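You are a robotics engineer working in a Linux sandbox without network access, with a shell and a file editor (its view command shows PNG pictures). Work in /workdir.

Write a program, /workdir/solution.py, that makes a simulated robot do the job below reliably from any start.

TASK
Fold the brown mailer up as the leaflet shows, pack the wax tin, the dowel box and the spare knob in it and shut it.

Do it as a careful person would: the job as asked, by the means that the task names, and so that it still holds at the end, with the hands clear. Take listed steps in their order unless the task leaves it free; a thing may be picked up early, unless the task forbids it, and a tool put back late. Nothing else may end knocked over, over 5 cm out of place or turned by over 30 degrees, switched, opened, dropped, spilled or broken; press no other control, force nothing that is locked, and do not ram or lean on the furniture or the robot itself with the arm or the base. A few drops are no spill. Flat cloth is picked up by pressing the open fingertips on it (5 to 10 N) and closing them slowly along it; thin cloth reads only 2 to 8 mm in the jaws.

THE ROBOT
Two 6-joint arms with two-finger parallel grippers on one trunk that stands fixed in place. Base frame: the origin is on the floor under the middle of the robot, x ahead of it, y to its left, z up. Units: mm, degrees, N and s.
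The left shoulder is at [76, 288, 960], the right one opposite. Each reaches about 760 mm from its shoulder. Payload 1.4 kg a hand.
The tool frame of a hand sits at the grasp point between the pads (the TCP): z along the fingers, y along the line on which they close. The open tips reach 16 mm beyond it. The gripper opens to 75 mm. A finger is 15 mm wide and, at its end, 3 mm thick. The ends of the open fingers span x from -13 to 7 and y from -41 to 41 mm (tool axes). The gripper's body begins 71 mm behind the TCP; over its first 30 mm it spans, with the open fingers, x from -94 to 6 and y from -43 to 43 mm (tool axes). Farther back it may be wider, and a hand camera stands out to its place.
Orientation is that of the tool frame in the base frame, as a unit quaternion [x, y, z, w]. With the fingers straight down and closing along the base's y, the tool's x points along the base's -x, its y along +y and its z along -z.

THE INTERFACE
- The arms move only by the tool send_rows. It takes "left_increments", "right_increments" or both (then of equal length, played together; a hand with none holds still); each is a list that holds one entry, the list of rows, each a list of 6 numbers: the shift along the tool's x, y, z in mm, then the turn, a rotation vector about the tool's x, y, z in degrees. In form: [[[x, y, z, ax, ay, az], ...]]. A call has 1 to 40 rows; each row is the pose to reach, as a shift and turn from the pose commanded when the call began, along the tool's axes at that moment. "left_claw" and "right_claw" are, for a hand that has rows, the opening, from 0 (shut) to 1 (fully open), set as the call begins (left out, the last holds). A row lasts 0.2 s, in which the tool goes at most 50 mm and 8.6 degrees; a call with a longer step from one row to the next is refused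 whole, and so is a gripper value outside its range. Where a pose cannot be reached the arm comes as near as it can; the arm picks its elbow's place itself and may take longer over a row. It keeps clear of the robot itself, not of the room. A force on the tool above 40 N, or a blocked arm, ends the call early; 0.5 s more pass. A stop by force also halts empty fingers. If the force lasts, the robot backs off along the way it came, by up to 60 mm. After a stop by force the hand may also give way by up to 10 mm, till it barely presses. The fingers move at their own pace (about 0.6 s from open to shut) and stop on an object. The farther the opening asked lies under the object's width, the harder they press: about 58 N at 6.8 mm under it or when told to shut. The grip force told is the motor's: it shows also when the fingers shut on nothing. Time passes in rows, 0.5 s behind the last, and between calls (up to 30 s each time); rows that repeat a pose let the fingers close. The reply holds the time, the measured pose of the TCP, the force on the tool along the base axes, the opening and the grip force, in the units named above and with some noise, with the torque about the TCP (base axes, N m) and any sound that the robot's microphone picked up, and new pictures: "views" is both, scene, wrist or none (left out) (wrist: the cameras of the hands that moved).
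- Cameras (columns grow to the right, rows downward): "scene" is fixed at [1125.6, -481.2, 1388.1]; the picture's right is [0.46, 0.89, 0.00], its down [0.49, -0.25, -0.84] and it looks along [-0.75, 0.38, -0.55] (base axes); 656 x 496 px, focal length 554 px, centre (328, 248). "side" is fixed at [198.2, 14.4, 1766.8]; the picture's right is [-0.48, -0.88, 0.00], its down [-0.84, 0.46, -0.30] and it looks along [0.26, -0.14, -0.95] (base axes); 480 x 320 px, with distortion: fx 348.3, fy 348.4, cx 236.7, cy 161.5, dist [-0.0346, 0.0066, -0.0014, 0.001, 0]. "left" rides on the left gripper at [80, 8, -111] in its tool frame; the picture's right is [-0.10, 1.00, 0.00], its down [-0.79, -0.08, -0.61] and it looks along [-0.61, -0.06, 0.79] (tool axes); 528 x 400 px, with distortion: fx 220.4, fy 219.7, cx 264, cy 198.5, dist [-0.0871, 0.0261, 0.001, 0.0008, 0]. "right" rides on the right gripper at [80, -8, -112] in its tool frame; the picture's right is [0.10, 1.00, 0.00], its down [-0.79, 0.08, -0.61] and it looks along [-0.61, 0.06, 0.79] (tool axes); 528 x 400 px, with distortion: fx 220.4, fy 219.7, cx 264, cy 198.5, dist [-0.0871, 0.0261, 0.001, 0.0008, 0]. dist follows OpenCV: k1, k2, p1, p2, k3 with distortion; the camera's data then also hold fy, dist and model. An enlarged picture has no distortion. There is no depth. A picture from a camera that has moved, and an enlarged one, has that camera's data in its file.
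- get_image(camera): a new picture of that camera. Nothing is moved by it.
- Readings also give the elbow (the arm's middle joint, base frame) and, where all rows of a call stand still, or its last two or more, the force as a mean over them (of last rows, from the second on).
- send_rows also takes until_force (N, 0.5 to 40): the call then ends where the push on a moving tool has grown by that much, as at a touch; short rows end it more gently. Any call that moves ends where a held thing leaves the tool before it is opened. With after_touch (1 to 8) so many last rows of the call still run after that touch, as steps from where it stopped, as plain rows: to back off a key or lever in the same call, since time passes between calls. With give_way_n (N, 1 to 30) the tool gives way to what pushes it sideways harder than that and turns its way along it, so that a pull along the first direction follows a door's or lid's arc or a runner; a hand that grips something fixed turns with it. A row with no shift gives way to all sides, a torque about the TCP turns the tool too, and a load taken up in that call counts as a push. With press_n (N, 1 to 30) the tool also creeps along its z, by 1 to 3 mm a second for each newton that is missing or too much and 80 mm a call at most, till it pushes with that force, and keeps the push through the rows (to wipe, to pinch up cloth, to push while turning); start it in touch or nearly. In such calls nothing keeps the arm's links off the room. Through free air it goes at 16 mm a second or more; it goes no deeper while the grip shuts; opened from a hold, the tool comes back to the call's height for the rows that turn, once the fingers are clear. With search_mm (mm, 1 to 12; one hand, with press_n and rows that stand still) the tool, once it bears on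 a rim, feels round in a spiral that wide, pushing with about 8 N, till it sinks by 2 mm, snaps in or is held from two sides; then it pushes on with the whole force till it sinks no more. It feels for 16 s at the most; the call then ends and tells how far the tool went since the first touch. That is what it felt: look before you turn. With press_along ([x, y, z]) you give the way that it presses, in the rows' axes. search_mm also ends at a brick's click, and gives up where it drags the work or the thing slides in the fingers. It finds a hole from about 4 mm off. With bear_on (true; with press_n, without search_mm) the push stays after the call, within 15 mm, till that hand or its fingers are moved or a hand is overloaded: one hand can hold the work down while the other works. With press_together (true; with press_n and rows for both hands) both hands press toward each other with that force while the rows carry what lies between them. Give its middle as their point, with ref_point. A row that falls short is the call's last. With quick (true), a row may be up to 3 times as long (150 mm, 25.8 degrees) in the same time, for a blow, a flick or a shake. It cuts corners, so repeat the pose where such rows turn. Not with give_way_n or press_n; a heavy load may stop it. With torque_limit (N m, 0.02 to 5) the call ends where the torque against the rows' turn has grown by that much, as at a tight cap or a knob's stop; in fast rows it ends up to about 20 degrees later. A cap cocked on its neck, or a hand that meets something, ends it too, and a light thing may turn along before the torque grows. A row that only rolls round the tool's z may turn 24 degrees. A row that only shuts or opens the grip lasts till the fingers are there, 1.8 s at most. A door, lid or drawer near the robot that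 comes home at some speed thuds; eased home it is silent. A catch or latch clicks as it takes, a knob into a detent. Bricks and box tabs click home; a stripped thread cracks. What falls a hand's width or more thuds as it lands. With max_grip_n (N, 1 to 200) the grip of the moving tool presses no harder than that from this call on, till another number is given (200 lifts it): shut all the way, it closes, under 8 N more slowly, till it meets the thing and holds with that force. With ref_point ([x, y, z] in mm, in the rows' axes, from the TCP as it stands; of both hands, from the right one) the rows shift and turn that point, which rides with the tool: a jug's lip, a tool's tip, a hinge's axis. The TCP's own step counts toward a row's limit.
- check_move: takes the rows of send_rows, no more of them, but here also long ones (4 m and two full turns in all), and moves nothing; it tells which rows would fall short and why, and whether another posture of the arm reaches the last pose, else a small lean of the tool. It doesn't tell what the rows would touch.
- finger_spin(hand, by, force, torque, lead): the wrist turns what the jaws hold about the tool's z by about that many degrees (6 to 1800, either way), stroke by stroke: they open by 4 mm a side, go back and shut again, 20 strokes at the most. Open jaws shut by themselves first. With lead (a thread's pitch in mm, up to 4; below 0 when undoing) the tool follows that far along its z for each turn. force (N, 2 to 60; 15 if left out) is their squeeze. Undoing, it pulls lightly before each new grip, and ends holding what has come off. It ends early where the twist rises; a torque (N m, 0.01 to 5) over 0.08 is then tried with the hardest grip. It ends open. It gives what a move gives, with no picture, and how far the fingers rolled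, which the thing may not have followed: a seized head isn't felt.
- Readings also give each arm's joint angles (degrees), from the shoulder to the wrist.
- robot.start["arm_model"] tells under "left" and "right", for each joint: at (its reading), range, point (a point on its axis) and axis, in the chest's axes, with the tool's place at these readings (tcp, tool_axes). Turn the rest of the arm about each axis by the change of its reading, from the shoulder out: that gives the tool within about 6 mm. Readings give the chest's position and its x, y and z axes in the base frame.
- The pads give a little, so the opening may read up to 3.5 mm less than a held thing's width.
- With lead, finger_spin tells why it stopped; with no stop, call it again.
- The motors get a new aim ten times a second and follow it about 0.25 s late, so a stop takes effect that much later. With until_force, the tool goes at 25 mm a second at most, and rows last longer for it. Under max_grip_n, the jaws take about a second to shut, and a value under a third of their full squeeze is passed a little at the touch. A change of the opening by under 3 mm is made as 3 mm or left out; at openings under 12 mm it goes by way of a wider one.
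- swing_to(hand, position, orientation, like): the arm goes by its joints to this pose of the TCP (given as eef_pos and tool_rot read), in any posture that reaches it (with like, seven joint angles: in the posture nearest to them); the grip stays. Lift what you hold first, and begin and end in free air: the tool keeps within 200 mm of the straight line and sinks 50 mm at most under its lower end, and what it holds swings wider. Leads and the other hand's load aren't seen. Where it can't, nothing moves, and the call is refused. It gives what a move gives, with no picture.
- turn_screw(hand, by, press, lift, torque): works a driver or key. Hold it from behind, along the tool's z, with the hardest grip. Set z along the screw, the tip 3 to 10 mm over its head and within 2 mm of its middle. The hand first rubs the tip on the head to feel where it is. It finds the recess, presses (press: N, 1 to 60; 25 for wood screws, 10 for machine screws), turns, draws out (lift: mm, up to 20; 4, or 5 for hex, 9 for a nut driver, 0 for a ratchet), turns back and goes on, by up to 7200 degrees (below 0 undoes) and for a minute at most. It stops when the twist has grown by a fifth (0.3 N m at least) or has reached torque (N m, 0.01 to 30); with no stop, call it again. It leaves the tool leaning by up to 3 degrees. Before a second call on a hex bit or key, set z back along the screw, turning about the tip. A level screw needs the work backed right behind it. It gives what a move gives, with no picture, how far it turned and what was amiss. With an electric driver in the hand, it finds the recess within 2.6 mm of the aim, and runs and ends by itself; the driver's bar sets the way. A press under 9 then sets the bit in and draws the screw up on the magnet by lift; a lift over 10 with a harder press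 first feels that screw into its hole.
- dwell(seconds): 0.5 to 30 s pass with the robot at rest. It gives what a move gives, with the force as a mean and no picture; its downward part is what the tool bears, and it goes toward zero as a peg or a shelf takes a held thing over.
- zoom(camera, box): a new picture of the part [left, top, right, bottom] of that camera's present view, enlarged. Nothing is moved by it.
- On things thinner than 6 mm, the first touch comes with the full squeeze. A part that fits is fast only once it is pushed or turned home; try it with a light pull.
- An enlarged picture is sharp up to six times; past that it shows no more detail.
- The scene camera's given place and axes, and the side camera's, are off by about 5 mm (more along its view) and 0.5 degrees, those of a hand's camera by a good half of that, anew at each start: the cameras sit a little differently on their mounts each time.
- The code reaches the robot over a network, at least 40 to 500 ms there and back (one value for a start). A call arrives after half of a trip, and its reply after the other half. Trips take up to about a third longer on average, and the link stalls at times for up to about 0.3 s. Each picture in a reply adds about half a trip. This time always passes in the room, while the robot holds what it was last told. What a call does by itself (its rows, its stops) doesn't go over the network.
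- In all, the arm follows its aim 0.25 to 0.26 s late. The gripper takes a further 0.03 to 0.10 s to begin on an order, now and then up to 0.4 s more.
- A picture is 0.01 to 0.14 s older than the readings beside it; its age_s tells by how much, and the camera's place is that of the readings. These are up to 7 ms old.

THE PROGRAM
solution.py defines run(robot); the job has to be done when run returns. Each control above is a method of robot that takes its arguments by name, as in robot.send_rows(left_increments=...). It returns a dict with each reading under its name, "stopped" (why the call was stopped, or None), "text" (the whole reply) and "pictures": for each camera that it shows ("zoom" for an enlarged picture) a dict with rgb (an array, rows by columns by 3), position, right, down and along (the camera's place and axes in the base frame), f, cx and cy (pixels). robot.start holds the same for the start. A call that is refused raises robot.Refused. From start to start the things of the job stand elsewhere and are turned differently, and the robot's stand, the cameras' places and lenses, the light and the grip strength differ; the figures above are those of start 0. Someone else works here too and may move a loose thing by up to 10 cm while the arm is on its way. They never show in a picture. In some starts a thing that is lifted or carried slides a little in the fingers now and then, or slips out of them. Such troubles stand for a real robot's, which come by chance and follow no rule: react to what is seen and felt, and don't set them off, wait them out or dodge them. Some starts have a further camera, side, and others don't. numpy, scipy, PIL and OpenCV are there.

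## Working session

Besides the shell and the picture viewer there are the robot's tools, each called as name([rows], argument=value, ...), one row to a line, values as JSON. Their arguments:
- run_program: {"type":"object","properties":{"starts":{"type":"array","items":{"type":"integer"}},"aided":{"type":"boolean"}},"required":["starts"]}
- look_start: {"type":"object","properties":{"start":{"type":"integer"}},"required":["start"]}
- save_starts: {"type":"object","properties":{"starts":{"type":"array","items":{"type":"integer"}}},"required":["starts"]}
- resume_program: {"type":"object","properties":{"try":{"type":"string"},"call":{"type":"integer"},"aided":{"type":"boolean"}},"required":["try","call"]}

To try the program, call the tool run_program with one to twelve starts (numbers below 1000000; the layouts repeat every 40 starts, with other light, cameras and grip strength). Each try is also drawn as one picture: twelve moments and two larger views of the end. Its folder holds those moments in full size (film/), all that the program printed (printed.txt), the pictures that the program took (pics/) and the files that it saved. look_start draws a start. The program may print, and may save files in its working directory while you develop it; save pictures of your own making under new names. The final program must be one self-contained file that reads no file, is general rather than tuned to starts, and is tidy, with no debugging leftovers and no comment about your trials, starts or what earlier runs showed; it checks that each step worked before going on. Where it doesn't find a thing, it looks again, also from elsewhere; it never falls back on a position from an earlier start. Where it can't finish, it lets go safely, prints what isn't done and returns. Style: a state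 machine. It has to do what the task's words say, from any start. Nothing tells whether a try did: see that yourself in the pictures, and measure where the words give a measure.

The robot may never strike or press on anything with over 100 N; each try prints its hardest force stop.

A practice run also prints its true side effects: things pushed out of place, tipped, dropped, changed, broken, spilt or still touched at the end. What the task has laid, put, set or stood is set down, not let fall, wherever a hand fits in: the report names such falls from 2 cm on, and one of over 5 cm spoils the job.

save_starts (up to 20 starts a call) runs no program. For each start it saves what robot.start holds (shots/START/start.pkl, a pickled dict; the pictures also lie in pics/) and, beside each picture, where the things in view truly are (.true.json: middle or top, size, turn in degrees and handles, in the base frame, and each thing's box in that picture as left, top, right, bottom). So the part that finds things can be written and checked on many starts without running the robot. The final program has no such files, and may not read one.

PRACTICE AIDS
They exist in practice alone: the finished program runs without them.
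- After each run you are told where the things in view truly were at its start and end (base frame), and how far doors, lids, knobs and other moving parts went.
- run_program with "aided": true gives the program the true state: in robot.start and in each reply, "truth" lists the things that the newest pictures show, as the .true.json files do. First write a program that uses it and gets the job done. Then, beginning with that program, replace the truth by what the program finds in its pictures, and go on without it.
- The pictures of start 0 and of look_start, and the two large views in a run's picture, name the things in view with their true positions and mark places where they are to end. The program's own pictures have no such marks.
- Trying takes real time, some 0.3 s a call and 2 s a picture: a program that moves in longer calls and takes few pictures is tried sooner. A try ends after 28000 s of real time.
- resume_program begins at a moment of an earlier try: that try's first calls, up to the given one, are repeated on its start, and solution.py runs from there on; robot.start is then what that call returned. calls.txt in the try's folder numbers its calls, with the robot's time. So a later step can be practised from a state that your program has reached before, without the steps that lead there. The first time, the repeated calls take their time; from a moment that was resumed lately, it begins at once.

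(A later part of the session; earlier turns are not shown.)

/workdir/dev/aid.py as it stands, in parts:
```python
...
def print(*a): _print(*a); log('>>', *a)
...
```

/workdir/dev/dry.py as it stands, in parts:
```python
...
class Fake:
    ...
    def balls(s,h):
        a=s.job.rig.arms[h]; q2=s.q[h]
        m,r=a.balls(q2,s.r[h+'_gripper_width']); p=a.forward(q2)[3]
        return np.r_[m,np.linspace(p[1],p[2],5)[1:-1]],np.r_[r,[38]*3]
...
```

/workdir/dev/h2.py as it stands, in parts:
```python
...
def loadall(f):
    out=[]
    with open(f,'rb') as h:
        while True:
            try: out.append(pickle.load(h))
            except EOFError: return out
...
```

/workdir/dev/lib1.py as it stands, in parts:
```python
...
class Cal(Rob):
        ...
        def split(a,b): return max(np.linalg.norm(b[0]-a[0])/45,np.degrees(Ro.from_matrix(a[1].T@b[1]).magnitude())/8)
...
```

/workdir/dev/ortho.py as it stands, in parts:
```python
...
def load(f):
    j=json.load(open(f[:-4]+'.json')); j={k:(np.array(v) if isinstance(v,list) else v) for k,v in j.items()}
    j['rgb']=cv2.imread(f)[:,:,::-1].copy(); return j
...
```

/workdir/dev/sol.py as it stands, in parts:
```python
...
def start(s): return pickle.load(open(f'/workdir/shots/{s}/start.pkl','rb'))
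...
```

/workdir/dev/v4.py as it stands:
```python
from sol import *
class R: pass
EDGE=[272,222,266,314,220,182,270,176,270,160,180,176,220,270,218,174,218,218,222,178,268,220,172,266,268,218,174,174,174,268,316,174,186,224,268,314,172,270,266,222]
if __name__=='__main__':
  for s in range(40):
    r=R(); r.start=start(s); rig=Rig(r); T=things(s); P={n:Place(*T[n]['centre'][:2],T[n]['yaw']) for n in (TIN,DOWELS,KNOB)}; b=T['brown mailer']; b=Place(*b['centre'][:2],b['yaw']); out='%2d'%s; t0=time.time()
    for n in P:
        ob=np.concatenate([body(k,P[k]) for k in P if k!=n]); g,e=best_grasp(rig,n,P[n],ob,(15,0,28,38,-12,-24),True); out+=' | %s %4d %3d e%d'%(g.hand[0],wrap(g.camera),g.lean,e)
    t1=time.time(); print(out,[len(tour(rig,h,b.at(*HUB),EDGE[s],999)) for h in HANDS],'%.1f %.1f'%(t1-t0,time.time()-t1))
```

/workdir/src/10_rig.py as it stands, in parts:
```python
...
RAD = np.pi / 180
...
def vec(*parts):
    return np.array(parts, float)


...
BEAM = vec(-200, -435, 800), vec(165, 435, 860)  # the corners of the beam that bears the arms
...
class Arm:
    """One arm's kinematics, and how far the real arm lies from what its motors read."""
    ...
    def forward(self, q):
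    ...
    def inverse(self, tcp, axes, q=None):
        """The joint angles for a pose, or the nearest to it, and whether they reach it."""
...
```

```bash
cd /workdir && cat src/40_job.py
```

```text
# ------------------------------------------------------------------ the job

MIDDLE = vec(390, 20, 770)  # of the room in which the mailer is worked on
FOLDING = Place(385, 0, -90)  # where the mailer stands from the ears on, with its front toward the robot
PLEASING = .35  # the least agreement between the mailer and the pictures


class Stuck(Exception):
    """The job cannot go on."""


def lookout(hand, variant=0):
    """From where a hand's camera looks at the mailer."""
    camera, lean, distance = ((118, 28, 465), (152, 24, 440), (97, 34, 410))[variant]
    return viewpoint(MIDDLE, distance, leaning(camera * OUTWARD[hand], lean))


def astray(box, goal, distance, turn):
    return np.linalg.norm(box.origin - goal.origin) > distance or abs(wrap(box.yaw - goal.yaw)) > turn


class Job:
    """The state machine. A state that finds its goal met names the next one; else it works, looks and stays."""

    def __init__(self, robot):
        self.rig = Rig(robot)
        self.eyes, self.mailer = Eyes(self.rig), Mailer()
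        self.edge = None  # the x of the table's near edge
        self.leaflet = np.zeros((0, 3))
        self.fixes = []  # what the pictures of the flat blank tell of the cameras
        self.sights, self.table_sights = [], []  # the newest pictures of the mailer, and of the table
        self.things, self.packed = {}, []  # where the things on the table are, and those in the mailer
        self.unsure = {}  # the creases that have been worked on since the last look, and the range of each
        self.taken = None  # the grasp of the thing that is carried, and where it was taken
        self.clicked = set()  # the sides on which the tabs have been heard to go in
        self.tries = Counter()

    def run(self):
        state = self.survey
        try:
            while state:
                try:
                    state = state()
                except (Trouble, self.rig.robot.Refused) as trouble:
                    print(f'In "{state.__name__}": {trouble}.')
                    self.recover()
            print('The mailer is folded, packed and shut.')
        except Stuck as stuck:
            self.free_hands()
            print(f'Not done: could not {stuck}; the mailer is not packed and shut.')

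    def attempt(self, what, tries, creases=()):
        """Counts a try at something. The creases that it moves are given with their lowest, likely and highest angle."""
        self.tries[what] += 1
        if self.tries[what] > tries:
            raise Stuck(what)
        self.unsure.update(creases)

    # ---- looking

    def glance(self, hands, reach=35):
        """Follows the mailer in new pictures, from these hands as they are and from the fixed cameras."""
        mailer = copy.deepcopy(self.mailer)
        for crease, (_, likely, _) in self.unsure.items():
            mailer[crease] = likely
        points = np.r_[mailer.points(), self.mailer.points()]
        self.sights = [self.eyes.take_close(camera, points) for camera in (*hands, *self.eyes.stands)]
        return self.accept(mailer, reach)

    def peek(self, hands):
        """A glance in the middle of a step, when the mailer cannot have gone far."""
        box = self.mailer.box
        if not self.glance(hands, 20) or astray(self.mailer.box, box, 25, 12):
            raise Trouble('the mailer is not where it was')

    def accept(self, mailer, reach):
        spans = {crease: (low, high) for crease, (low, _, high) in self.unsure.items()}
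        if track(mailer, self.sights, reach, spans) < PLEASING:
            return False
        self.mailer, self.unsure = mailer, {}
        self.note_obstacles()
        return True

    def look(self, reach=35):
        """Takes the hands away and finds the mailer, from elsewhere and on the whole table if need be."""
        self.rig.swing_apart({hand: lookout(hand) for hand in HANDS})
        if self.glance(HANDS, reach):
            return
        for variant in range(3):
            self.rig.swing_apart({hand: lookout(hand, variant) for hand in HANDS})
            self.sights = [self.eyes.take(camera) for camera in (*HANDS, *self.eyes.stands)]
            mailer = copy.deepcopy(self.mailer)
            for crease, angles in self.unsure.items():
                mailer[crease] = angles[(1, 0, 2)[variant]]
            find_anywhere(mailer, self.sights, SLACK)
            if self.accept(mailer, 30):
                return
        raise Stuck('find the mailer')

    def look_for_things(self):
        """Finds the things that aren't packed yet, looking from further places until all are seen."""
        missing, sights = [name for name in BERTHS if name not in self.packed and name not in self.things], []
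        for x, y, lean in ((400, 340, 16), (600, 300, 24), (420, 120, 18), (420, 500, 22)):
            if not missing:
                break
            self.rig.swing_apart({hand: viewpoint(vec(x, y * OUTWARD[hand], TABLE), 410, leaning(
                165 * OUTWARD[hand], lean)) for hand in HANDS})
            sights += [self.eyes.take(camera) for camera in (*HANDS, *(() if sights else self.eyes.stands))]
            found = {name: find_thing(name, sights) for name in missing}
            self.things.update({name: place for name, place in found.items() if place})
            missing = [name for name in missing if name not in self.things]
            self.table_sights = sights
        if missing:
            raise Stuck(f'find the {missing[0]}')
        self.note_obstacles()

    def note_obstacles(self, but=None):
        self.rig.obstacles = np.concatenate(
            [self.mailer.points(), self.leaflet] + [body(name, place) for name, place in self.things.items() if name != but])

    # ---- getting out of trouble

    def free_hands(self):
        """Puts a carried thing back, opens the jaws and draws the hands away."""
        rig = self.rig
        steps = []
        if self.taken and rig.loaded:
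            grasp, at = self.taken
            steps += [lambda: rig.swing(grasp.hand, over(at, grasp, LOW)), lambda: set_down(rig, at, grasp)]
        for hand in HANDS:
            steps += [lambda hand=hand: self.release(hand)]
        for step in steps + [lambda: rig.swing_apart({hand: lookout(hand) for hand in HANDS})]:
            try:
                step()
            except (Trouble, rig.robot.Refused):
                pass
        self.taken = None

    def release(self, hand):
        rig = self.rig
        rig.loaded.discard(hand)
        rig.goal[hand] = rig.here(hand)
        if rig.goal[hand].at[2] < TABLE + 230:
            rig.grip(hand, min(OPEN, rig.width(hand) + 18), hold=2)
            rig.shift(hand, 25 * Z - 55 * rig.goal[hand].axes[:, 2])

    def recover(self):
        while True:
            self.attempt('keep the arms from being stopped', 12)
            self.free_hands()
            try:
                return self.look(60) if self.edge else None
            except (Trouble, self.rig.robot.Refused):
                pass

    # ---- getting ready

    def survey(self):
        """Finds the flat blank with cameras that are not yet calibrated."""
        self.attempt('find the blank', 5)
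        turn, self.edge = self.tries['find the blank'], None
        if turn == 1:
            sights = [self.eyes.develop(camera, picture) for camera, picture in self.rig.robot.start['pictures'].items()]
        else:
            self.rig.swing_apart({hand: lookout(hand, turn % 3) for hand in HANDS})
            sights = [self.eyes.take(camera) for camera in (*HANDS, *self.eyes.stands)]
        stands = [sight for sight in sights if sight.camera not in HANDS]
        find_anywhere(self.mailer, sights if turn > 2 else stands, ROUGH_SLACK if turn > 2 else STAND_DOUBT[18:])
        fixes = [self.eyes.fix(self.mailer, sight, 9 * (sight.camera in HANDS)) for sight in sights]
        self.leaflet = find_leaflet(sights)
        self.sights = [sight for sight, fix in zip(sights, fixes) if fix]
        self.fixes = [fix for fix in fixes if fix]
        return self.calibrate if len(self.fixes) > 1 else self.survey

    def calibrate(self):
        """Looks at the blank from many postures of each arm, which tells where the hands truly are."""
        rig, eyes, fixes = self.rig, self.eyes, self.fixes
        self.attempt('calibrate the arms', 3)
        eyes.adjust(self.mailer, fixes)
        self.note_obstacles()

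        def add(camera):
            sight = eyes.take(camera)
            fix = eyes.fix(self.mailer, sight, 9 if sum(fix.mount.camera == camera for fix in fixes) < 3 else 3)
            if fix:
                fixes.append(fix)
                self.sights.append(sight)
                eyes.adjust(self.mailer, fixes)

        for hand in HANDS:
            rig.park(OTHER[hand])
            for aim in tour(rig, hand, self.mailer.box.at(*HUB)) + [lookout(hand)]:
                rig.swing(hand, aim, OPEN, hold=2)
                add(hand)
        rig.swing_apart({hand: lookout(hand) for hand in HANDS})
        for camera in (*HANDS, *eyes.stands):
            add(camera)
        good = Counter(fix.mount.camera for fix, miss in zip(fixes, eyes.adjust(self.mailer, fixes)) if miss < 6)
        if min(good[hand] for hand in HANDS) < 12 or sum(good.values()) < .85 * len(fixes):
            return self.survey
        self.edge, self.leaflet = find_edge(self.sights), find_leaflet(self.sights[-12:])
        return self.clear

    def prying_place(self):
        """Where the blank lies while its long walls are raised, with its front away from the robot."""
        return Place(max(410, self.edge + 120), 110, 100)

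    def out_of_the_way(self, at, name):
        """By how much a thing at this point clears the room that the blank and the hands need."""
        hubs = [place.at(*HUB) for place in between(self.mailer.box, self.prying_place(), HUB)]
        hubs += [vec(self.edge + 110, hub[1], TABLE) for hub in hubs] + [vec(380, 150, TABLE)]
        return min(cdist([at], hubs).min() - 250 - ACROSS[name] / 2, abs(at[1]) - 405)

    def clear(self):
        """Sets the three things aside, where the blank does not sweep them and they can be taken later."""
        self.look_for_things()
        for name, place in self.things.items():
            self.note_obstacles(but=name)
            if self.out_of_the_way(place.origin, name) < 0 or self.packing_grasp(name, place)[1] < 12:
                self.attempt(f'set the {name} aside', 4)
                self.set_aside(name)
                return self.clear
        self.look()
        return self.align

    # ---- moving the things

    def packing_grasp(self, name, place):
        return best_grasp(self.rig, name, place, self.rig.obstacles, [BERTHS[name][2]])

    def fetch(self, name, choose):
        """Looks at the thing from close by, and picks it up with the grasp that choose gives for its place."""
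        rig = self.rig
        self.note_obstacles(but=name)
        place = self.things.pop(name)
        for _ in range(3):
            grasp, ease = choose(name, place)
            if ease < 3:
                raise Trouble(f'no hand gets at the {name}')
            rig.swing(grasp.hand, over(place.origin, grasp, OVER_WALLS), OPEN)
            rig.go(grasp.hand, over(place.origin, grasp, LOW - 4), hold=2)
            seen = find_thing(name, [self.eyes.take(grasp.hand)], place.origin)
            if seen is None:
                raise Trouble(f'the {name} is not where it was')
            if not astray(seen, place, 12, 10):
                grasp = grasp._replace(camera=grasp.camera + wrap(seen.yaw - place.yaw))
                self.taken = grasp, seen.origin
                pick_up(rig, seen.origin, grasp)
                return grasp, seen
            place = seen
        raise Trouble(f'the {name} does not stay put')

    def free_spot(self, name, hand):
        """A place on the bare table, out of the way and apart from the other things."""
        others = [place.origin for other, place in self.things.items() if other != name] + [vec(0, 0, 0)]
        rim = np.c_[rings(25, 60), np.zeros(24)]

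        def merit(at):
            bare = np.max([sample(bare_table(sight), sight.project(at + rim)) for sight in self.table_sights], 0)
            return (min(self.out_of_the_way(at, name), 15) + min(cdist([at], others).min() - 135, 0)
                    - 100 * (bare < .5).mean() - np.linalg.norm(at[:2] - (430, 430 * OUTWARD[hand])) / 15)

        xs = np.arange(max(330, self.edge + 70), 560, 20)
        return max(grid(xs, OUTWARD[hand] * np.arange(415, 500, 15), [TABLE]), key=merit)

    def set_aside(self, name):
        rig = self.rig
        grasp, place = self.fetch(name, lambda name, place: best_grasp(
            rig, name, place, rig.obstacles, (22, 10, 0, 30, 38, -12, -24), endwise=True))
        spot = self.free_spot(name, grasp.hand)
        turned = lambda camera: Place(*spot[:2], place.yaw + camera - grasp.camera if name == DOWELS else 0)

        def merit(camera):
            later = self.packing_grasp(name, turned(camera))[1] if name == DOWELS else np.inf
            return min(ease(rig, spot, grasp._replace(camera=camera), rig.obstacles), later) - abs(
                wrap(camera - grasp.camera)) / 60

        camera = max(np.arange(45, 230, 15) * OUTWARD[grasp.hand], key=merit)
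        rig.swing(grasp.hand, over(spot, grasp._replace(camera=camera), LOW))
        set_down(rig, spot, grasp._replace(camera=camera))
        self.things[name], self.taken = turned(camera), None

    # ---- folding

    def align(self):
        """Slides and turns the flat blank to where its front wall can be lifted."""
        goal = self.prying_place()
        if not astray(self.mailer.box, goal, 25, 7):
            return self.pry
        self.attempt('turn the blank', 14)
        places, touches = plan_drag(self.rig, self.mailer.box, goal, self.edge)
        drag(self.rig, places, touches)
        self.mailer.box = places[-1]
        self.look(70)
        return self.align

    def pry(self):
        """Gives the front wall its first bend."""
        if self.mailer[FRONT] > 15:
            return self.raise_front
        box = self.mailer.box
        if astray(box, self.prying_place(), 70, 18) or box.at(*HUB)[0] < self.edge + 45:
            return self.align
        self.attempt('lift the front wall', 8, {FRONT: (0, 12, 50)})
        pry_front(self.rig, LEFT, box)
        self.look()
        return self.pry

    def raise_front(self):
        if self.mailer[FRONT] > 45:
            return self.raise_back
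        if self.mailer[FRONT] < 12:
            return self.pry
        self.attempt('raise the front wall', 4, {FRONT: (0, 62, 100)})
        push_front_up(self.rig, LEFT, self.mailer.box)
        self.look()
        return self.raise_front

    def raise_back(self):
        """Folds the back wall and, in the same grip, turns the mailer most of the way round."""
        if self.mailer[BACK] > 45:
            return self.turn
        rig, box = self.rig, self.mailer.box
        self.attempt('raise the back wall', 3, {FRONT: (10, 42, 100), BACK: (0, 75, 100)})
        depth = take_front(rig, LEFT, box, PRY_X, self.mailer[FRONT])
        self.mailer.box = box = carry(rig, LEFT, box, Place(max(420, self.edge + 120), 110, 100))
        fold_back(rig, LEFT, box, depth)
        self.mailer.box = carry(rig, LEFT, box, Place(max(365, self.edge + 70), 170, -105))
        let_go(rig, LEFT, OPEN)
        self.look()
        return self.raise_back

    def turn(self):
        """Brings the mailer to the middle, with its front toward the robot."""
        if not astray(self.mailer.box, FOLDING, 25, 8):
            return self.square_front
        self.bring_back()
        return self.turn

    def bring_back(self):
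        box, front = self.mailer.box, self.mailer[FRONT]
        self.attempt('bring the mailer to the middle', 6, {FRONT: (front - 25, front, 100)})
        hand = LEFT if box.origin[1] > -30 else RIGHT
        take_front(self.rig, hand, box, side_of(box, hand) * PRY_X, front)
        self.mailer.box = carry(self.rig, hand, box, FOLDING)
        let_go(self.rig, hand, OPEN)
        self.look()

    def square_front(self):
        if self.mailer[FRONT] > 82:
            return self.ears
        box = self.mailer.box
        self.attempt('fold the front wall upright', 3, {FRONT: (20, 88, 110)})
        pin_side(self.rig, RIGHT, box)
        crease_front(self.rig, LEFT, box, self.mailer[FRONT])
        lift_off(self.rig, RIGHT)
        self.look()
        return self.square_front

    def ears(self):
        rig, box = self.rig, self.mailer.box
        for hand in HANDS:
            side = side_of(box, hand)
            ears = [(end, (ear, side)) for end, ear in ((1, BACK_EAR), (-1, FRONT_EAR)) if self.mailer[ear, side] < 80]
            if ears:
                self.attempt(f'fold the {hand} ears', 3,
                             {FRONT: (60, 88, 100), **{ear: (-20, 91, 130) for _, ear in ears}})
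                depth = hold_front(rig, OTHER[hand], box, self.mailer[FRONT])
                rig.go(OTHER[hand], holding(box, OTHER[hand], depth, 80))
                for end, _ in ears:
                    fold_ear(rig, hand, box, end, self.mailer[BACK] if end > 0 else 80)
                rig.go(OTHER[hand], holding(box, OTHER[hand], depth, 91))
                let_go(rig, OTHER[hand], 40)
                self.look()
                return self.ears
        return self.sides

    def clamp_ears(self, hand):
        """Has the other hand clamp its ears while this one keeps the back wall upright, as the roll needs it."""
        rig, box, helper = self.rig, self.mailer.box, OTHER[hand]
        flat = self.mailer[OUTER, side_of(box, hand)] < 30
        self.attempt('hold the back wall upright', 8, {BACK: (68, 88.5, 95)})
        if flat:
            hold_back_upright(rig, hand, box, self.mailer[BACK])
        else:
            take_tuck(rig, hand, box, self.tilt(), -1)
        rig.swing(helper, on_side(box, helper), 44, hold=2)
        self.peek([helper])
        box = self.mailer.box
        hold_side(rig, helper, box)
        self.unsure[BACK] = (76, 88.5, 95)
        if flat:
            let_go(rig, hand, 40)
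        else:
            leave_tuck(rig, hand, box)
        rig.swing(hand, lookout(hand), hold=2)
        self.peek([hand])
        if not -4 < self.tilt() < 1.3:
            raise Trouble('the back wall is not held upright')

    def sides(self):
        """Rolls the side walls in, till their tabs have clicked and they stand by themselves."""
        rig, box = self.rig, self.mailer.box
        for hand in (RIGHT, LEFT):
            side, what = side_of(box, hand), f'roll the {hand} side wall in'
            if self.mailer[OUTER, side] > 82 and hand in self.clicked:
                self.mailer[TOP, side], self.mailer[INNER, side] = 87, 92
                continue
            if OTHER[hand] in self.clicked:
                hold_side(rig, OTHER[hand], box)
            else:
                self.clamp_ears(hand)
            self.attempt(what, 5, {(OUTER, side): (0, 89.5, 95), (INNER, side): (-90, 92, 100),
                                   FRONT: (75, 89, 93), BACK: (65, 88, 93)})
            (raise_side if self.mailer[OUTER, side] < 30 else raise_side_again)(rig, hand, self.mailer.box)
            self.mailer[TOP, side] = 87
            if latch_side(rig, hand, self.mailer.box):
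                self.clicked.add(hand)
            let_go(rig, OTHER[hand])
            self.look()
            return self.sides
        return self.pack

    # ---- packing and shutting

    def pack(self):
        name = next((name for name in BERTHS if name not in self.packed), None)
        if astray(self.mailer.box, FOLDING, *((35, 12) if name else (25, 6))):
            self.bring_back()
            return self.pack
        if name is None:
            return self.wings
        self.look_for_things()
        self.attempt(f'pack the {name}', 6)
        self.note_obstacles(but=name)
        if self.packing_grasp(name, self.things[name])[1] < 6:
            self.set_aside(name)
            return self.pack
        rig, (x, y, _) = self.rig, BERTHS[name]
        grasp, _ = self.fetch(name, self.packing_grasp)
        box, hand = self.mailer.box, grasp.hand
        grasp = grasp._replace(camera=box.yaw - 90)
        rig.swing(hand, over(box.at(side_of(box, hand) * 200, y), grasp, LOW))
        rig.go(hand, over(box.at(side_of(box, hand) * 160, y), grasp, OVER_WALLS), over(box.at(x, y), grasp, OVER_WALLS),
               hold=2)
        self.peek([hand])
        set_down(rig, self.mailer.box.at(x, y, 1.6), grasp._replace(camera=self.mailer.box.yaw - 90))
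        self.taken = None
        self.look()
        place = find_thing(name, self.sights, self.mailer.box.at(x, y), 60)
        if place and (abs(self.mailer.box.local(place.origin)[:2]) < (80, 45)).all():
            self.packed.append(name)
        return self.pack

    def tilt(self):
        """How far the lid is on its way from upright to shut."""
        return self.mailer[BACK] + self.mailer[LID] - 90

    def wings(self):
        rig, box = self.rig, self.mailer.box
        for hand in (RIGHT, LEFT):
            wing = WING, side_of(box, hand)
            if self.mailer[wing] < 82:
                self.attempt(f'fold the {hand} wing', 3, {LID: (-25, 0, 25), wing: (0, 95, 130)})
                take_tuck(rig, OTHER[hand], box, self.tilt())
                fold_wing(rig, hand, box)
                leave_tuck(rig, OTHER[hand], box)
                self.look()
                return self.wings
        return self.tuck

    def tuck(self):
        if self.mailer[TUCK] > 50:
            return self.shut
        box = self.mailer.box
        self.attempt('fold the tuck flap', 3, {LID: (-35, -5, 25), TUCK: (-10, 66, 110)})
        take_tuck(self.rig, RIGHT, box, self.tilt())
        crease_tuck(self.rig, RIGHT, box)
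        self.look()
        return self.tuck

    def shut(self):
        if self.tilt() > 85 and self.mailer[TUCK] > 80:
            return None
        self.attempt('shut the lid', 4, {LID: (-20, 90, 92), TUCK: (40, 89, 125)})
        tuck_in(self.rig, RIGHT, self.mailer.box, self.tilt(), self.mailer[TUCK])
        self.look()
        return self.shut


def run(robot):
    Job(robot).run()
```

```bash
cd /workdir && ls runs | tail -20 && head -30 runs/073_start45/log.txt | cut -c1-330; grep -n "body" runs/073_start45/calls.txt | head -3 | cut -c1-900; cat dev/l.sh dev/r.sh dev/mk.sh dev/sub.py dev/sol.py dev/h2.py
```

```text
068_start3
068_start6
069_start3
070_start3
071_start3
072_start3
073_start41
073_start44
073_start45
073_start47
073_start48
073_start50
073_start51
073_start53
074_start44
075_start44
076_start44
077_start44
078_start44
079_start44
STATE survey 0..8 t13 real34
   text 67  right hand out of reach, approached as far as the arm can: row 7 (row 7: the arm would meet the robot's body; 
STATE calibrate 8..67 t124 real141
>> In "calibrate": a move was stopped (out of reach).
  . 68 release.grip l w75 e[0 0 0] F[0 0 0] 
  . 69 release.shift l w75 e[ 1 -1  0] F[-2 -1 -1] 
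  . 70 release.grip r w75 e[ 0  0 -1] F[1 0 0] 
  . 71 release.shift r w75 e[ 0 -1 -2] F[-1  1 -1] 
   text 134  right hand out of reach, approached as far as the arm can: row 2 (row 2: the arm would meet the robot's body; 
STATE calibrate 75..134 t241 real266
>> In "calibrate": a move was stopped (out of reach).
  . 135 release.grip l w75 e[0 0 0] F[0 0 0] 
  . 136 release.shift l w75 e[-1  0 -1] F[1 1 0] 
  . 137 release.grip r w75 e[0 0 0] F[4 0 6] 
  . 138 release.shift r w75 e[ 0  1 -3] F[0 0 0] 
   text 201  right hand out of reach, approached as far as the arm can: row 2 (row 2: the arm would meet the robot's body; 
STATE calibrate 142..201 t356 real376
>> In "calibrate": a move was stopped (out of reach).
  . 202 release.grip l w75 e[0 0 0] F[1 0 0] 
  . 203 release.shift l w75 e[ 1  1 -1] F[ 0 -1 -1] 
  . 204 release.grip r w75 e[ 0  0 -1] F[1 1 0] 
  . 205 release.shift r w75 e[ 1 -1 -1] F[ 1  1 -1] 
>> Not done: could not calibrate the arms; the mailer is not packed and shut.
END n211 t371 real386
# usage: l.sh N [all]  - the log of the N newest runs
for d in $(ls -d /workdir/runs/* | sort -V | tail -${1:-1}); do echo "## $(basename $d)"; if [ -z "$2" ]; then grep -v '^  \.' $d/log.txt; else cat $d/log.txt; fi | cut -c1-210; done
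# usage: r.sh RUN from to - the move lines of a run between two calls
awk -v a=$2 -v b=$3 '$1=="." && $2>=a && $2<=b {$1="";print} $1=="text" && $2>=a && $2<=b' /workdir/runs/$1/log.txt | cut -c1-190
cd /workdir; (cat src/*.py dev/aid.py dev/exp.py; echo "run=guard(run)") > solution.py; mkdir -p dev/old; cp dev/exp.py dev/old/exp_$(ls -d runs/* | sort -V | tail -1 | cut -c6-8)_next.py
def sub(f,a,b):
    f='/workdir/'+f if '/' in f else [x for x in __import__('glob').glob('/workdir/src/*.py') if f in x][0]
    s=open(f).read(); assert s.count(a)==1,(f,a,s.count(a)); open(f,'w').write(s.replace(a,b))
# loads src/*.py into this module, plus drawing helpers
import glob,sys,os,pickle,json,time
os.environ['OMP_NUM_THREADS']=os.environ['OPENBLAS_NUM_THREADS']='1'
sys.path.insert(0,'/workdir/dev')
for _f in sorted(glob.glob('/workdir/src/*.py')): exec(compile(open(_f).read(),_f,'exec'))
from mont import mont
from lay import things
np.set_printoptions(precision=1,suppress=True,linewidth=220)
def picture_of(s):
    l=s.light+4.5; r,y=s.red+.09,s.yellow+.2; g=l-(r-y)/3
    return np.clip(np.exp(np.dstack([g-y,g,g+r]))*1.3,0,255).astype(np.uint8)
def draw(m,s,crop=True,size=400,reach=2.5):
    im=picture_of(s); e=m.edges(s,m.frames()); P=s.project(m.points()); H,W=im.shape[:2]
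    lo,hi=(np.clip(P.min(0)-15,0,(W-50,H-50)).astype(int),np.clip(P.max(0)+15,50,(W,H)).astype(int)) if crop else (np.zeros(2,int),np.array([W,H]))
    k=min(size/(hi[0]-lo[0]),size*.8/(hi[1]-lo[1])); im=cv2.resize(im[lo[1]:hi[1],lo[0]:hi[0]],None,fx=k,fy=k,interpolation=cv2.INTER_CUBIC)
    if len(e.owners):
        o,c,h=trace(s,e,reach)
        for p,ci,hi_,b in zip((e.pixels+.5-lo)*k-.5,c,h,e.bare): cv2.circle(im,tuple((p*8).round().astype(int)),8,(255,80,0) if hi_ else ((0,255,0) if b else (255,255,0)) if ci>.4 else (0,0,255) if b else (255,0,255),-1,cv2.LINE_AA,3)
    return im
def start(s): return pickle.load(open(f'/workdir/shots/{s}/start.pkl','rb'))
NAMES={FRONT:'front wall',BACK:'back wall',LID:'lid',TUCK:'tuck flap'}
for _n,_s in (('right',1),('left',-1)):
    for _k,_v in ((FRONT_EAR,'front ear'),(BACK_EAR,'back ear'),(WING,'lid wing'),(OUTER,'outer wall'),(TOP,'wall top'),(INNER,'inner wall')): NAMES[_k,_s]=_n+' '+_v
SH={k:''.join(w[0] for w in v.split()) if ' ' in v else v for k,v in NAMES.items()}
def true_mailer(T):
    m=Mailer(); t=T['brown mailer']; m.box=Place(*t['centre'][:2],t['yaw'])
    for k,n in NAMES.items():
        if n in T: m[k]=T[n]['now']
    return m
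def diff(m,t,tol=3):
    d=m.state[:3]-t.state[:3]; d[2]=wrap(d[2])
    return '%s '%d+' '.join('%s%.0f%+.0f'%(SH[k],t[k],m[k]-t[k]) for k in NAMES if abs(m[k]-t[k])>tol)
from sol import *
def loadall(f):
    out=[]
    with open(f,'rb') as h:
        while True:
            try: out.append(pickle.load(h))
            except EOFError: return out
def sight_of(d):
    p=dict(d['picture']); p['rgb']=cv2.imdecode(p['rgb'],1); s=Sight(d['camera'],p,d['tint']); s.position,s.axes=d['pose']; s.rgb=cv2.undistort(p['rgb'],s.lens,vec(*p.get('dist',[0]*5))); return s
if __name__=='__main__':
    L=loadall('/workdir/runs/060_start3/cal.pkl'); T=L[-1]['truth']; m=true_mailer({'brown mailer':T['brown mailer']}); m.state[:2]-=(7,0)
    acc={1:[],-1:[]}
    for d in L[8:]:
        s=sight_of(d['sight']); mm=copy.deepcopy(m); aim_roughly(mm,s,3); fit(mm,[s],doubt(.01,.01),ROUGH_SLACK,(20,12,8,5,3,2,2))
        for side in (1,-1):
            P=grid(np.arange(-60,60,.2),side*np.arange(80,220,.2),[1.6])[:,[1,0,2]]; px=s.project(m.box.origin+P@m.box.axes.T)
            if (px>0).all() and (px<s.tint.shape[::-1]).all():
                dist=np.linalg.norm(m.box.at(side*150,0)-s.position)/s.lens[0,0]
                acc[side].append((dist,cv2.remap(s.rgb,px.reshape(600,700,2).astype(np.float32),None,cv2.INTER_CUBIC).astype(float)))
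    A=sorted(acc[1]+acc[-1],key=lambda a:a[0])[:24]; im=np.median([a[1]/a[1].mean() for a in A],0); im=np.clip(im*130,0,255).astype(np.uint8)[...,::-1].copy()
    for x in (90.9,95.7,149.8,154.6,207.7): cv2.line(im,(int((x-80)*5),0),(int((x-80)*5),25),(0,0,255))
    cv2.imwrite('/tmp/m.png',im); print(len(A),A[0][0],A[-1][0])
```

```bash
cd /workdir && cat dev/t2.py dev/t3.py; ls -la /tmp/things_all.pkl; cat dev/dry.py; df -h /workdir | tail -1
```

```text
from h2 import *
import glob
D=[]
for f in sorted(glob.glob('/workdir/runs/*/things.pkl')):
    L=os.path.dirname(f)+'/looks.pkl'
    if not os.path.exists(L): continue
    off=loadall(L)[-1]['offset']
    if off is None: continue
    for d in loadall(f):
        if d['truth']: D.append(dict(d,off=off,run=f.split('/')[-2]))
print(len(D)); pickle.dump(D,open('/tmp/things_all.pkl','wb'))
for d in D:
    if d['name']==DOWELS and len(d['sights'])==1:
        s=sight_of(d['sights'][0]); t=d['truth']; p=Place(*(np.array(t['centre'][:2])+d['off'][:2]),t['yaw'])
        q=find_thing(DOWELS,[s],p.origin,15) or p
        def at(ys): 
            px=s.project(np.array([q.at(x,y,20) for x,y in grid(np.linspace(-25,25,9),ys)])); return '%.2f %.2f %.2f'%tuple(np.median(sample(im,px)) for im in (s.yellow,s.red,s.light))
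        print(d['run'],'stripe',at((13,15)),'| label',at((-15,5)))
from h2 import *
D=[d for d in pickle.load(open('/tmp/things_all.pkl','rb')) if not d['run'].startswith('057')]
def score(name,sights,marks,near,reach=130):
    evidence = [mark for sight in sights for mark in marks(name, sight)]
    xs, ys = ((np.arange(170, 800, 7), np.arange(-600, 600, 7)) if near is None else (around(near[0], reach, 5), around(near[1], reach, 5)))
    place, _ = sweep(evidence, xs, ys, range(0, 360, 20) if name == DOWELS else [0])
    for reach, step in ((10, 2.5), (3, .75)):
        yaws = around(place.yaw, 2 * reach, 2 * step) if name == DOWELS else [0]
        place, score = sweep(evidence, around(place.origin[0], reach, step), around(place.origin[1], reach, step), yaws)
    return place,score
def m2(name,sight):
    if name==KNOB: return [(sight, ramp(sight.red - .5 * sight.yellow, .08, .2), *patch(rings(7, 14), rings(20, 26, 33), 11.5))]
    if name==TIN: return [(sight, ramp(-sight.red, .14, .3), *patch(rings(15, 20), rings(26, 31), 20))]
    m=marks(name,sight); return [(sight,ramp(-sight.yellow-sight.red,.3,.52),*m[0][2:]),m[1]]
R={}
for d in D:
    S=[sight_of(x) for x in d['sights']]; true=np.array(d['truth']['centre'][:2])+d['off'][:2]
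    if d['name']==DOWELS and len(S)>1 and not d['args'] and d['run'][:3]!='073': continue
    row=[]
    for m in (marks,m2):
        p,sc=score(d['name'],S,m,*(d['args'] or (None,))); row+=[np.linalg.norm(p.origin[:2]-true),sc]
    R.setdefault((d['name'],len(S),len(d['args']),d['truth']['tilt']),[]).append(row)
np.set_printoptions(precision=2)
for k,v in sorted(R.items()):
    v=np.array(v); print(k,len(v),'err',np.percentile(v[:,0],(50,90,100)),np.percentile(v[:,2],(50,90,100)),'score',np.percentile(v[:,1],(0,10,50)),np.percentile(v[:,3],(0,10,50)))
-rw-r--r-- 1 agent agent 126753982 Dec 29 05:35 /tmp/things_all.pkl
"""Kinematic dry run of the state machine: reach, arm-arm, beam, leaflet and table clearance."""
import sol, sys, collections
from sol import *
from v4 import EDGE
LEAF=pickle.load(open("/workdir/dev/leaf.pkl","rb")); LEAF[33]=(696,-150,0)
LIM=5
class Refused(Exception): pass
class Fake:
    Refused=Refused
    def __init__(s,n,rng):
        s.start=dict(start(n)); s.rng=rng; s.edge=EDGE[n%40]; s.t=0; s.worst={}; s.r={k:v for k,v in s.start.items() if k not in ('pictures','arm_model')}
        s.arms={h:Arm(s.start['arm_model'][h],vec(*s.start['chest position'])) for h in HANDS}; s.held={}
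        s.cmd={h:(vec(*s.r[h+'_eef_pos']),Rotation.from_quat(s.r[h+'_tool_rot']).as_matrix()) for h in HANDS}; s.q={h:vec(*s.r[h+'_joint angles'])[JOINTS]*RAD for h in HANDS}
    def note(s,kind,v,lim):
        f=sys._getframe(1); names=[]
        while f: names.append(f.f_code.co_name); f=f.f_back
        names=[n for n in names if n not in ('note','send_rows','call','play','move','go','<module>','run','one','<lambda>','grip','shift')]
        key=(kind,'<'.join(names[:3]))
        if v<lim: s.worst[key]=min(s.worst.get(key,999),v)
        return names
    def balls(s,h):
        a=s.job.rig.arms[h]; q2=s.q[h]
        m,r=a.balls(q2,s.r[h+'_gripper_width']); p=a.forward(q2)[3]
        return np.r_[m,np.linspace(p[1],p[2],5)[1:-1]],np.r_[r,[38]*3]
    def send_rows(s,**k):
        hands=[h for h in HANDS if h+'_increments' in k]; base=dict(s.cmd); n=len(k[hands[0]+'_increments'][0]); assert n<=40
        for h in hands:
            if h+'_claw' in k: s.r[h+'_gripper_width']=max(75*k[h+'_claw'],s.held.get(h,0))
        for i in range(n):
            for h in hands:
                row=vec(*k[h+'_increments'][0][i]); new=base[h][0]+base[h][1]@row[:3],base[h][1]@spin(row[3:])
                assert np.linalg.norm(new[0]-s.cmd[h][0])<50.01 and np.linalg.norm(turn_of(new[1].T@s.cmd[h][1]))<8.61
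                s.cmd[h]=new; q,m=s.arms[h].inverse(*new,s.q[h]); m=s.arms[h].margin(q) if m else -99; s.note('jump',-np.abs(q-s.q[h]).max()/RAD,-35); s.q[h]=q; L=s.arms[h].limits; names=s.note('limit %s j%d'%(h,np.argmin(np.minimum(q-L[:,0],L[:,1]-q))),m,LIM)
            B={h:s.balls(h) for h in HANDS}
            s.note('arms',(cdist(B[LEFT][0],B[RIGHT][0])-B[LEFT][1][:,None]-B[RIGHT][1]).min(),8)
            for h in hands:
                m,r=B[h]; d=(np.linalg.norm(m-np.clip(m,*BEAM),axis=1)-r)[:-3]; s.note('beam %s b%d'%(h,d.argmin()),d.min(),5)
                s.note('table',(m[6:,2]-r[6:]).min()-TABLE,-25*('push_front_up' in names))
                s.note('leaflet',(cdist(m,s.job.leaflet).min(1)-r).min(),12)
                if 'swing' in names or 'swing_apart' in names:
                    ob=s.job.rig.obstacles
                    if len(ob): s.note('things',(cdist(m,ob).min(1)-r).min(),0)
        s.t+=.2*n+.7
        for h in hands:
            s.r[h+'_eef_pos'],s.r[h+'_tool_rot']=s.cmd[h][0],Rotation.from_matrix(s.cmd[h][1]).as_quat(); j=np.zeros(7); j[JOINTS]=s.q[h]/RAD; s.r[h+'_joint angles']=j
        return dict(s.r,stopped=None,text='heard: click, click')
    def swing_to(s,**k): return dict(s.r,stopped=None,text='')
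    def dwell(s,seconds): s.t+=seconds; return dict(s.r,stopped=None,text='')
class FEyes:
    stands=[]
    def take(s,c): return None
class Dry(Job):
    def survey(j):
        j.edge=j.rig.robot.edge; j.note_obstacles()
        for h in HANDS:
            j.rig.park(OTHER[h])
            for aim in tour(j.rig,h,j.mailer.box.at(*HUB))+[lookout(h)]: j.rig.swing(h,aim,OPEN,hold=2)
        j.rig.swing_apart({h:lookout(h) for h in HANDS}); return j.clear
    def glance(j,hands,reach=35):
        rng=j.rig.robot.rng
        for c,(_,l,_) in j.unsure.items(): j.mailer[c]=max(l,min(j.mailer[c],20)+8) if c==FRONT and l<15 else l+rng.uniform(-3,3)
        if len(hands)>1: j.mailer.state[:3]+=rng.normal(0,1,3)*(vec(8,8,2) if j.mailer[BACK]<45 or abs(j.mailer[FRONT]-42)<5 else vec(2,2,.7))
        for c in j.unsure:
            if c[0]==OUTER and rng.random()<.3: j.mailer[c]=51; j.mailer[TOP,c[1]]=35; j.mailer[INNER,c[1]]=70
        j.unsure={}; j.note_obstacles(); return True
def one(n,skip=False):
    rng=np.random.default_rng(n); rb=Fake(n%40,rng); j=rb.job=Dry(rb); j.eyes=FEyes(); T=things(n%40); P={k:Place(*T[k]['centre'][:2],T[k]['yaw'] if k==DOWELS else 0) for k in BERTHS}
    b=T['brown mailer']; j.mailer.box=Place(*b['centre'][:2],b['yaw'])
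    for h in HANDS: j.rig.arms[h].errors[:]=rng.normal(0,1,24)*ARM_DOUBT*.6; j.rig.settle(h)
    lf=Place(*LEAF[n%40]); j.leaflet=lf.origin+on_leaflet(np.linspace(-215,215,19),np.linspace(0,300,13))@lf.axes.T
    last=[None]; out=[]
    def ft(name,sights,near=None,reach=0): last[0]=name; return P[name]
    def pu(rig,at,g): rb.held[g.hand]=g.across-1; last.append((g.camera,P[last[0]].yaw,last[0])); _pu(rig,at,g)
    def sd(rig,at,g): c,y,nm=last[-1]; _sd(rig,at,g); rb.held[g.hand]=0; P[nm]=Place(*at[:2],y+g.camera-c if nm==DOWELS else 0)
    sol.find_thing,sol.pick_up,sol.set_down=ft,pu,sd; sol.print=lambda s: out.append(s)
    class S:
        def project(s,p): return p
    sol.bare_table=lambda s:None; sol.sample=lambda im,p,o=0:(p[:,0]>rb.edge)*1.; j.eyes.take=lambda c:S()
    if skip: j.edge=rb.edge; j.survey=j.clear; j.note_obstacles()
    if skip=='late':
        j.survey=j.square_front; j.mailer.box=Place(FOLDING.origin[0]+rng.uniform(-15,15),rng.uniform(-15,15),-90+rng.uniform(-6,6)); j.mailer[FRONT]=42; j.mailer[BACK]=71
        P.update({TIN:Place(430,440,0),KNOB:Place(430,-440,0),DOWELS:Place(520,-420,200)}); j.things=dict(P); j.note_obstacles()
    j.run(); return rb,j,out
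_pu,_sd=sol.pick_up,sol.set_down
def job(a):
    rb,j,out=one(*a); return a[0],rb.t,rb.worst,out,{k:v for k,v in j.tries.items() if v>1}
if __name__=='__main__':
    from multiprocessing import Pool
    W=collections.defaultdict(list)
    for n,t,worst,out,tries in Pool(2).imap(job,[(n,sys.argv[2] if len(sys.argv)>2 else '') for n in eval(sys.argv[1])]):
        c=collections.Counter(re.sub(r'\[.*','',o) for o in out if not o.startswith('The mailer is f'))
        if c or tries.get('turn the blank',0)>5: print(n,'e%d t%d'%(EDGE[n%40],t),tries,dict(c),[o for o in out if '[' in o][:1])
        for k,v in worst.items(): W[k].append((round(v),n))
    for k,v in sorted(W.items()): print(*k,len(v),sorted(v)[:3])
/dev/vda        252G  3.8G   78G   5% /
```

```bash
cd /workdir/dev && cat > t9.py <<'E'
from h2 import *
M=loadall('/workdir/runs/073_start45/moves.pkl')
st=pickle.load(open('/workdir/runs/073_start45/start.pkl','rb'))
arm=Arm(st['arm_model']['right'],vec(*st['chest position']))
for m in M:
    if m[0] in (65,66,67,132,133,134) and m[2]=='right':
        q=m[3]; print(m[0],m[1],q/RAD,m[4][0]); 
        print('   pivots',arm.forward(q)[3].round().tolist())
        for r in m[7]:
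            qq,ok=arm.inverse(*r,q); b,rad=arm.balls(qq,75); p=arm.forward(qq)[3]
            print('    ',r[0],qq/RAD,ok,'beam',(np.linalg.norm(b-np.clip(b,*BEAM),axis=1)-rad).min().round(), 'minx',(b[:,0]-rad).min().round(),b[np.argmin(b[:,0]-rad)], 'elbow',p[2],p[3])
E
python t9.py; grep -n -i "would meet" /workdir/runs/073_start45/printed.txt | head -2; sed -n 60,70p /workdir/runs/073_start45/calls.txt | cut -c1-400
```

```text
65 calibrate.swing [-21.7  17.  118.1  66.9  47.2 -86.4] [ 299.5 -308.1  873.3]
   pivots [[60.0, -300.0, 919.0], [79.0, -307.0, 960.0], [150.0, -336.0, 1213.0], [350.0, -415.0, 1081.0], [359.0, -419.0, 998.0], [325.0, -379.0, 989.0]]
     [ 323.4 -265.7  862. ] [ -7.5  23.9 109.7  67.7  52.  -83.1] True beam 114.0 minx 146.0 [ 185.7 -316.4 1201.6] elbow [ 185.7 -316.4 1201.6] [ 402.6 -344.7 1076.3]
     [ 315.7 -279.9  865.8] [-12.   21.4 112.8  67.1  50.2 -84. ] True beam 108.0 minx 134.0 [ 173.9 -324.2 1205.9] elbow [ 173.9 -324.2 1205.9] [ 386.5 -369.6 1078. ]
     [ 307.9 -294.   869.6] [-16.7  19.1 115.6  66.8  48.6 -85.1] True beam 89.0 minx 122.0 [ 161.7 -330.5 1209.7] elbow [ 161.7 -330.5 1209.7] [ 368.8 -392.8 1080.1]
     [ 300.3 -307.9  873.5] [-21.6  17.1 117.9  66.9  47.  -86.4] True beam 72.0 minx 111.0 [ 150.6 -335.9 1212.5] elbow [ 150.6 -335.9 1212.5] [ 351.  -415.4 1081.7]
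     [ 300.3 -307.9  873.5] [-21.6  17.1 117.9  66.9  47.  -86.4] True beam 72.0 minx 111.0 [ 150.6 -335.9 1212.5] elbow [ 150.6 -335.9 1212.5] [ 351.  -415.4 1081.7]
     [ 300.3 -307.9  873.5] [-21.6  17.1 117.9  66.9  47.  -86.4] True beam 72.0 minx 111.0 [ 150.6 -335.9 1212.5] elbow [ 150.6 -335.9 1212.5] [ 351.  -415.4 1081.7]
67 calibrate.swing [ -5.8 -18.9 142.4  44.2  62.  -17.2] [ 244.6 -251.7  893.6]
   pivots [[60.0, -300.0, 919.0], [80.0, -302.0, 960.0], [-5.0, -293.0, 1210.0], [231.0, -317.0, 1125.0], [285.0, -323.0, 1061.0], [255.0, -303.0, 1022.0]]
     [ 253.6 -261.5  890.5] [ -8.3 -11.7 138.2  47.2  59.5 -28.7] True beam 75.0 minx -13.0 [  26.7 -295.  1218.7] elbow [  26.7 -295.  1218.7] [ 256.9 -328.8 1121.4]
     [ 244.4 -252.3  893.7] [ -5.9 -18.6 142.3  44.5  62.1 -17.4] True beam 73.0 minx -44.0 [  -4.  -293.3 1210.4] elbow [  -4.  -293.3 1210.4] [ 231.9 -317.6 1124.5]
     [ 235.3 -243.2  896.8] [ -3.5 -26.1 146.4  42.3  64.6  -6.1] True beam 71.0 minx -76.0 [ -36.2 -294.1 1197.2] elbow [ -36.2 -294.1 1197.2] [ 205.2 -308.7 1125.7]
     [ 226.2 -234.3  899.7] [ -0.8 -34.6 150.4  41.   67.3   5.4] True beam 61.0 minx -110.0 [ -69.8 -298.1 1177.6] elbow [ -69.8 -298.1 1177.6] [ 176.8 -301.5 1124.6]
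     [ 226.2 -234.3  899.7] [ -0.8 -34.6 150.4  41.   67.3   5.4] True beam 61.0 minx -110.0 [ -69.8 -298.1 1177.6] elbow [ -69.8 -298.1 1177.6] [ 176.8 -301.5 1124.6]
     [ 226.2 -234.3  899.7] [ -0.8 -34.6 150.4  41.   67.3   5.4] True beam 61.0 minx -110.0 [ -69.8 -298.1 1177.6] elbow [ -69.8 -298.1 1177.6] [ 176.8 -301.5 1124.6]
132 calibrate.swing [ 23.  -25.4 139.5  43.1  86.1  -5.9] [ 248.6 -212.3  915.2]
   pivots [[60.0, -300.0, 919.0], [78.0, -292.0, 960.0], [-26.0, -336.0, 1199.0], [203.0, -239.0, 1153.0], [262.0, -214.0, 1101.0], [241.0, -221.0, 1053.0]]
     [ 282.4 -214.5  863.6] [ 10.3 -10.5 142.8  29.4  65.8 -36.7] True beam 53.0 minx -8.0 [  32.4 -304.9 1219.8] elbow [  32.4 -304.9 1219.8] [ 250.3 -265.3 1099.1]
     [ 271.1 -213.8  881.2] [ 14.2 -15.6 141.6  34.3  72.4 -26.6] True beam 68.0 minx -29.0 [  10.5 -312.5 1214.4] elbow [  10.5 -312.5 1214.4] [ 236.8 -255.1 1118.9]
     [ 259.9 -213.   898.6] [ 18.4 -20.5 140.4  38.9  79.  -16.3] True beam 72.0 minx -49.0 [  -8.8 -322.7 1207.5] elbow [  -8.8 -322.7 1207.5] [ 221.1 -246.5 1137.2]
     [ 248.7 -212.4  915.7] [ 22.9 -25.3 139.3  43.3  86.1  -5.6] True beam 75.0 minx -65.0 [ -25.4 -336.  1198.9] elbow [ -25.4 -336.  1198.9] [ 203.2 -239.3 1154.1]
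     [ 248.7 -212.4  915.7] [ 22.9 -25.3 139.3  43.3  86.1  -5.6] True beam 75.0 minx -65.0 [ -25.4 -336.  1198.9] elbow [ -25.4 -336.  1198.9] [ 203.2 -239.3 1154.1]
     [ 248.7 -212.4  915.7] [ 22.9 -25.3 139.3  43.3  86.1  -5.6] True beam 75.0 minx -65.0 [ -25.4 -336.  1198.9] elbow [ -25.4 -336.  1198.9] [ 203.2 -239.3 1154.1]
134 calibrate.swing [ 22.1 -27.7 141.5  41.9  85.7   1. ] [ 244.4 -211.   913.3]
   pivots [[60.0, -300.0, 919.0], [79.0, -292.0, 960.0], [-35.0, -339.0, 1194.0], [195.0, -245.0, 1150.0], [256.0, -220.0, 1099.0], [236.0, -226.0, 1050.0]]
     [ 230.5 -206.   905.1] [ 21.1 -35.8 148.6  38.7  86.8  22.7] True beam 68.0 minx -105.0 [ -65.3 -348.2 1174.4] elbow [ -65.3 -348.2 1174.4] [ 167.1 -258.6 1134.6]
     [ 226.9 -204.8  903.2] [ 20.9 -38.4 150.6  38.3  87.2  28.5] True beam 60.0 minx -114.0 [ -74.4 -351.3 1167.2] elbow [ -74.4 -351.3 1167.2] [ 158.6 -262.2 1130.1]
     [ 223.3 -203.7  901.2] [ 20.8 -41.3 152.6  37.9  87.5  34.5] True beam 52.0 minx -124.0 [ -84.1 -354.7 1158.6] elbow [ -84.1 -354.7 1158.6] [ 149.6 -265.9 1125.2]
     [ 219.7 -202.6  899.3] [ 20.9 -44.4 154.7  37.8  88.2  40.6] True beam 45.0 minx -134.0 [ -93.7 -358.8 1148.9] elbow [ -93.7 -358.8 1148.9] [ 140.3 -269.2 1120.1]
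     [ 219.7 -202.6  899.3] [ 20.9 -44.4 154.7  37.8  88.2  40.6] True beam 45.0 minx -134.0 [ -93.7 -358.8 1148.9] elbow [ -93.7 -358.8 1148.9] [ 140.3 -269.2 1120.1]
     [ 219.7 -202.6  899.3] [ 20.9 -44.4 154.7  37.8  88.2  40.6] True beam 45.0 minx -134.0 [ -93.7 -358.8 1148.9] elbow [ -93.7 -358.8 1148.9] [ 140.3 -269.2 1120.1]
60 112.5 s get_image
61 114.8 s send_rows
62 115.0 s get_image
63 118.2 s send_rows
64 118.4 s get_image
65 121.6 s send_rows
66 121.8 s get_image
67 124.4 s send_rows
68 125.7 s send_rows
69 127.0 s send_rows
70 128.4 s send_rows
```

```bash
cd /workdir/dev && cat > t9.py <<'E'
from h2 import *
R={}
for f in sorted(glob.glob('/workdir/runs/0[67]*/moves.pkl')):
    for m in loadall(f):
        q=m[3]/RAD; R.setdefault(m[1],[]).append((round(q[2]),round(q[1]),round(q[3]),f.split('/')[3],m[0]))
for k,v in sorted(R.items(),key=lambda kv:-max(kv[1])[0])[:12]: print(k,len(v),sorted(v)[::-1][:4])
st=pickle.load(open('/workdir/runs/073_start45/start.pkl','rb')); print(st['arm_model']['right']['range'])
E
python t9.py
```

```text
crease_tuc.shift 7 [(166, -8, -50, '073_start44', 499), (164, -5, -50, '073_start47', 532), (163, -4, -49, '073_start41', 531), (163, -5, -49, '073_start48', 479)]
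calibrate.swing 483 [(162, -33, 12, '073_start51', 34), (157, -18, -5, '068_start6', 47), (154, -1, -5, '073_start53', 18), (154, -42, 40, '073_start45', 195)]
bring_back.take_front 48 [(162, 9, -17, '068_start12', 253), (162, 9, -20, '068_start12', 254), (161, 8, -14, '073_start50', 279), (161, 8, -15, '073_start48', 247)]
raise_side.go 155 [(160, 12, -43, '070_start3', 442), (154, 5, -24, '070_start3', 444), (151, 34, -43, '070_start3', 438), (148, 25, -41, '075_start44', 342)]
drag.press_down 200 [(158, 7, 13, '073_start51', 138), (155, 8, 14, '073_start51', 157), (154, -6, 29, '073_start51', 137), (151, -3, 29, '073_start51', 156)]
raise_side.move 52 [(155, 32, -51, '070_start3', 440), (130, 37, -17, '078_start44', 328), (130, 37, -18, '079_start44', 316), (130, 37, -18, '077_start44', 328)]
drag.move 194 [(154, 9, 14, '073_start50', 131), (151, -3, 29, '073_start50', 132), (149, 13, 22, '073_start51', 141), (148, 13, 3, '068_start22', 209)]
roll_side.go 82 [(151, 17, -38, '068_start6', 441), (151, 17, -38, '068_start6', 412), (146, 11, -22, '068_start6', 413), (145, 11, -22, '068_start6', 442)]
crease_tuc.go 28 [(151, 9, -53, '073_start44', 498), (151, 8, -52, '073_start44', 497), (148, 11, -49, '073_start48', 478), (148, 11, -49, '073_start48', 477)]
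pick_up.go 110 [(149, 13, 7, '073_start41', 92), (147, 6, 16, '073_start41', 94), (146, 14, 11, '073_start47', 92), (144, 17, 1, '073_start51', 102)]
release.grip 34 [(149, 13, 24, '073_start51', 142), (142, -19, 44, '073_start45', 70), (142, -28, 42, '073_start45', 137), (141, -28, 42, '073_start45', 204)]
pick_up.grip 58 [(148, 13, 7, '073_start41', 93), (146, 14, 11, '073_start47', 93), (144, 17, 0, '073_start51', 103), (141, 19, -1, '073_start47', 113)]
[[-148.0, 173.0], [-88.0, 118.0], [0.0, 0.0], [2.0, 175.0], [-88.0, 88.0], [2.0, 178.0], [-118.0, 118.0]]
```

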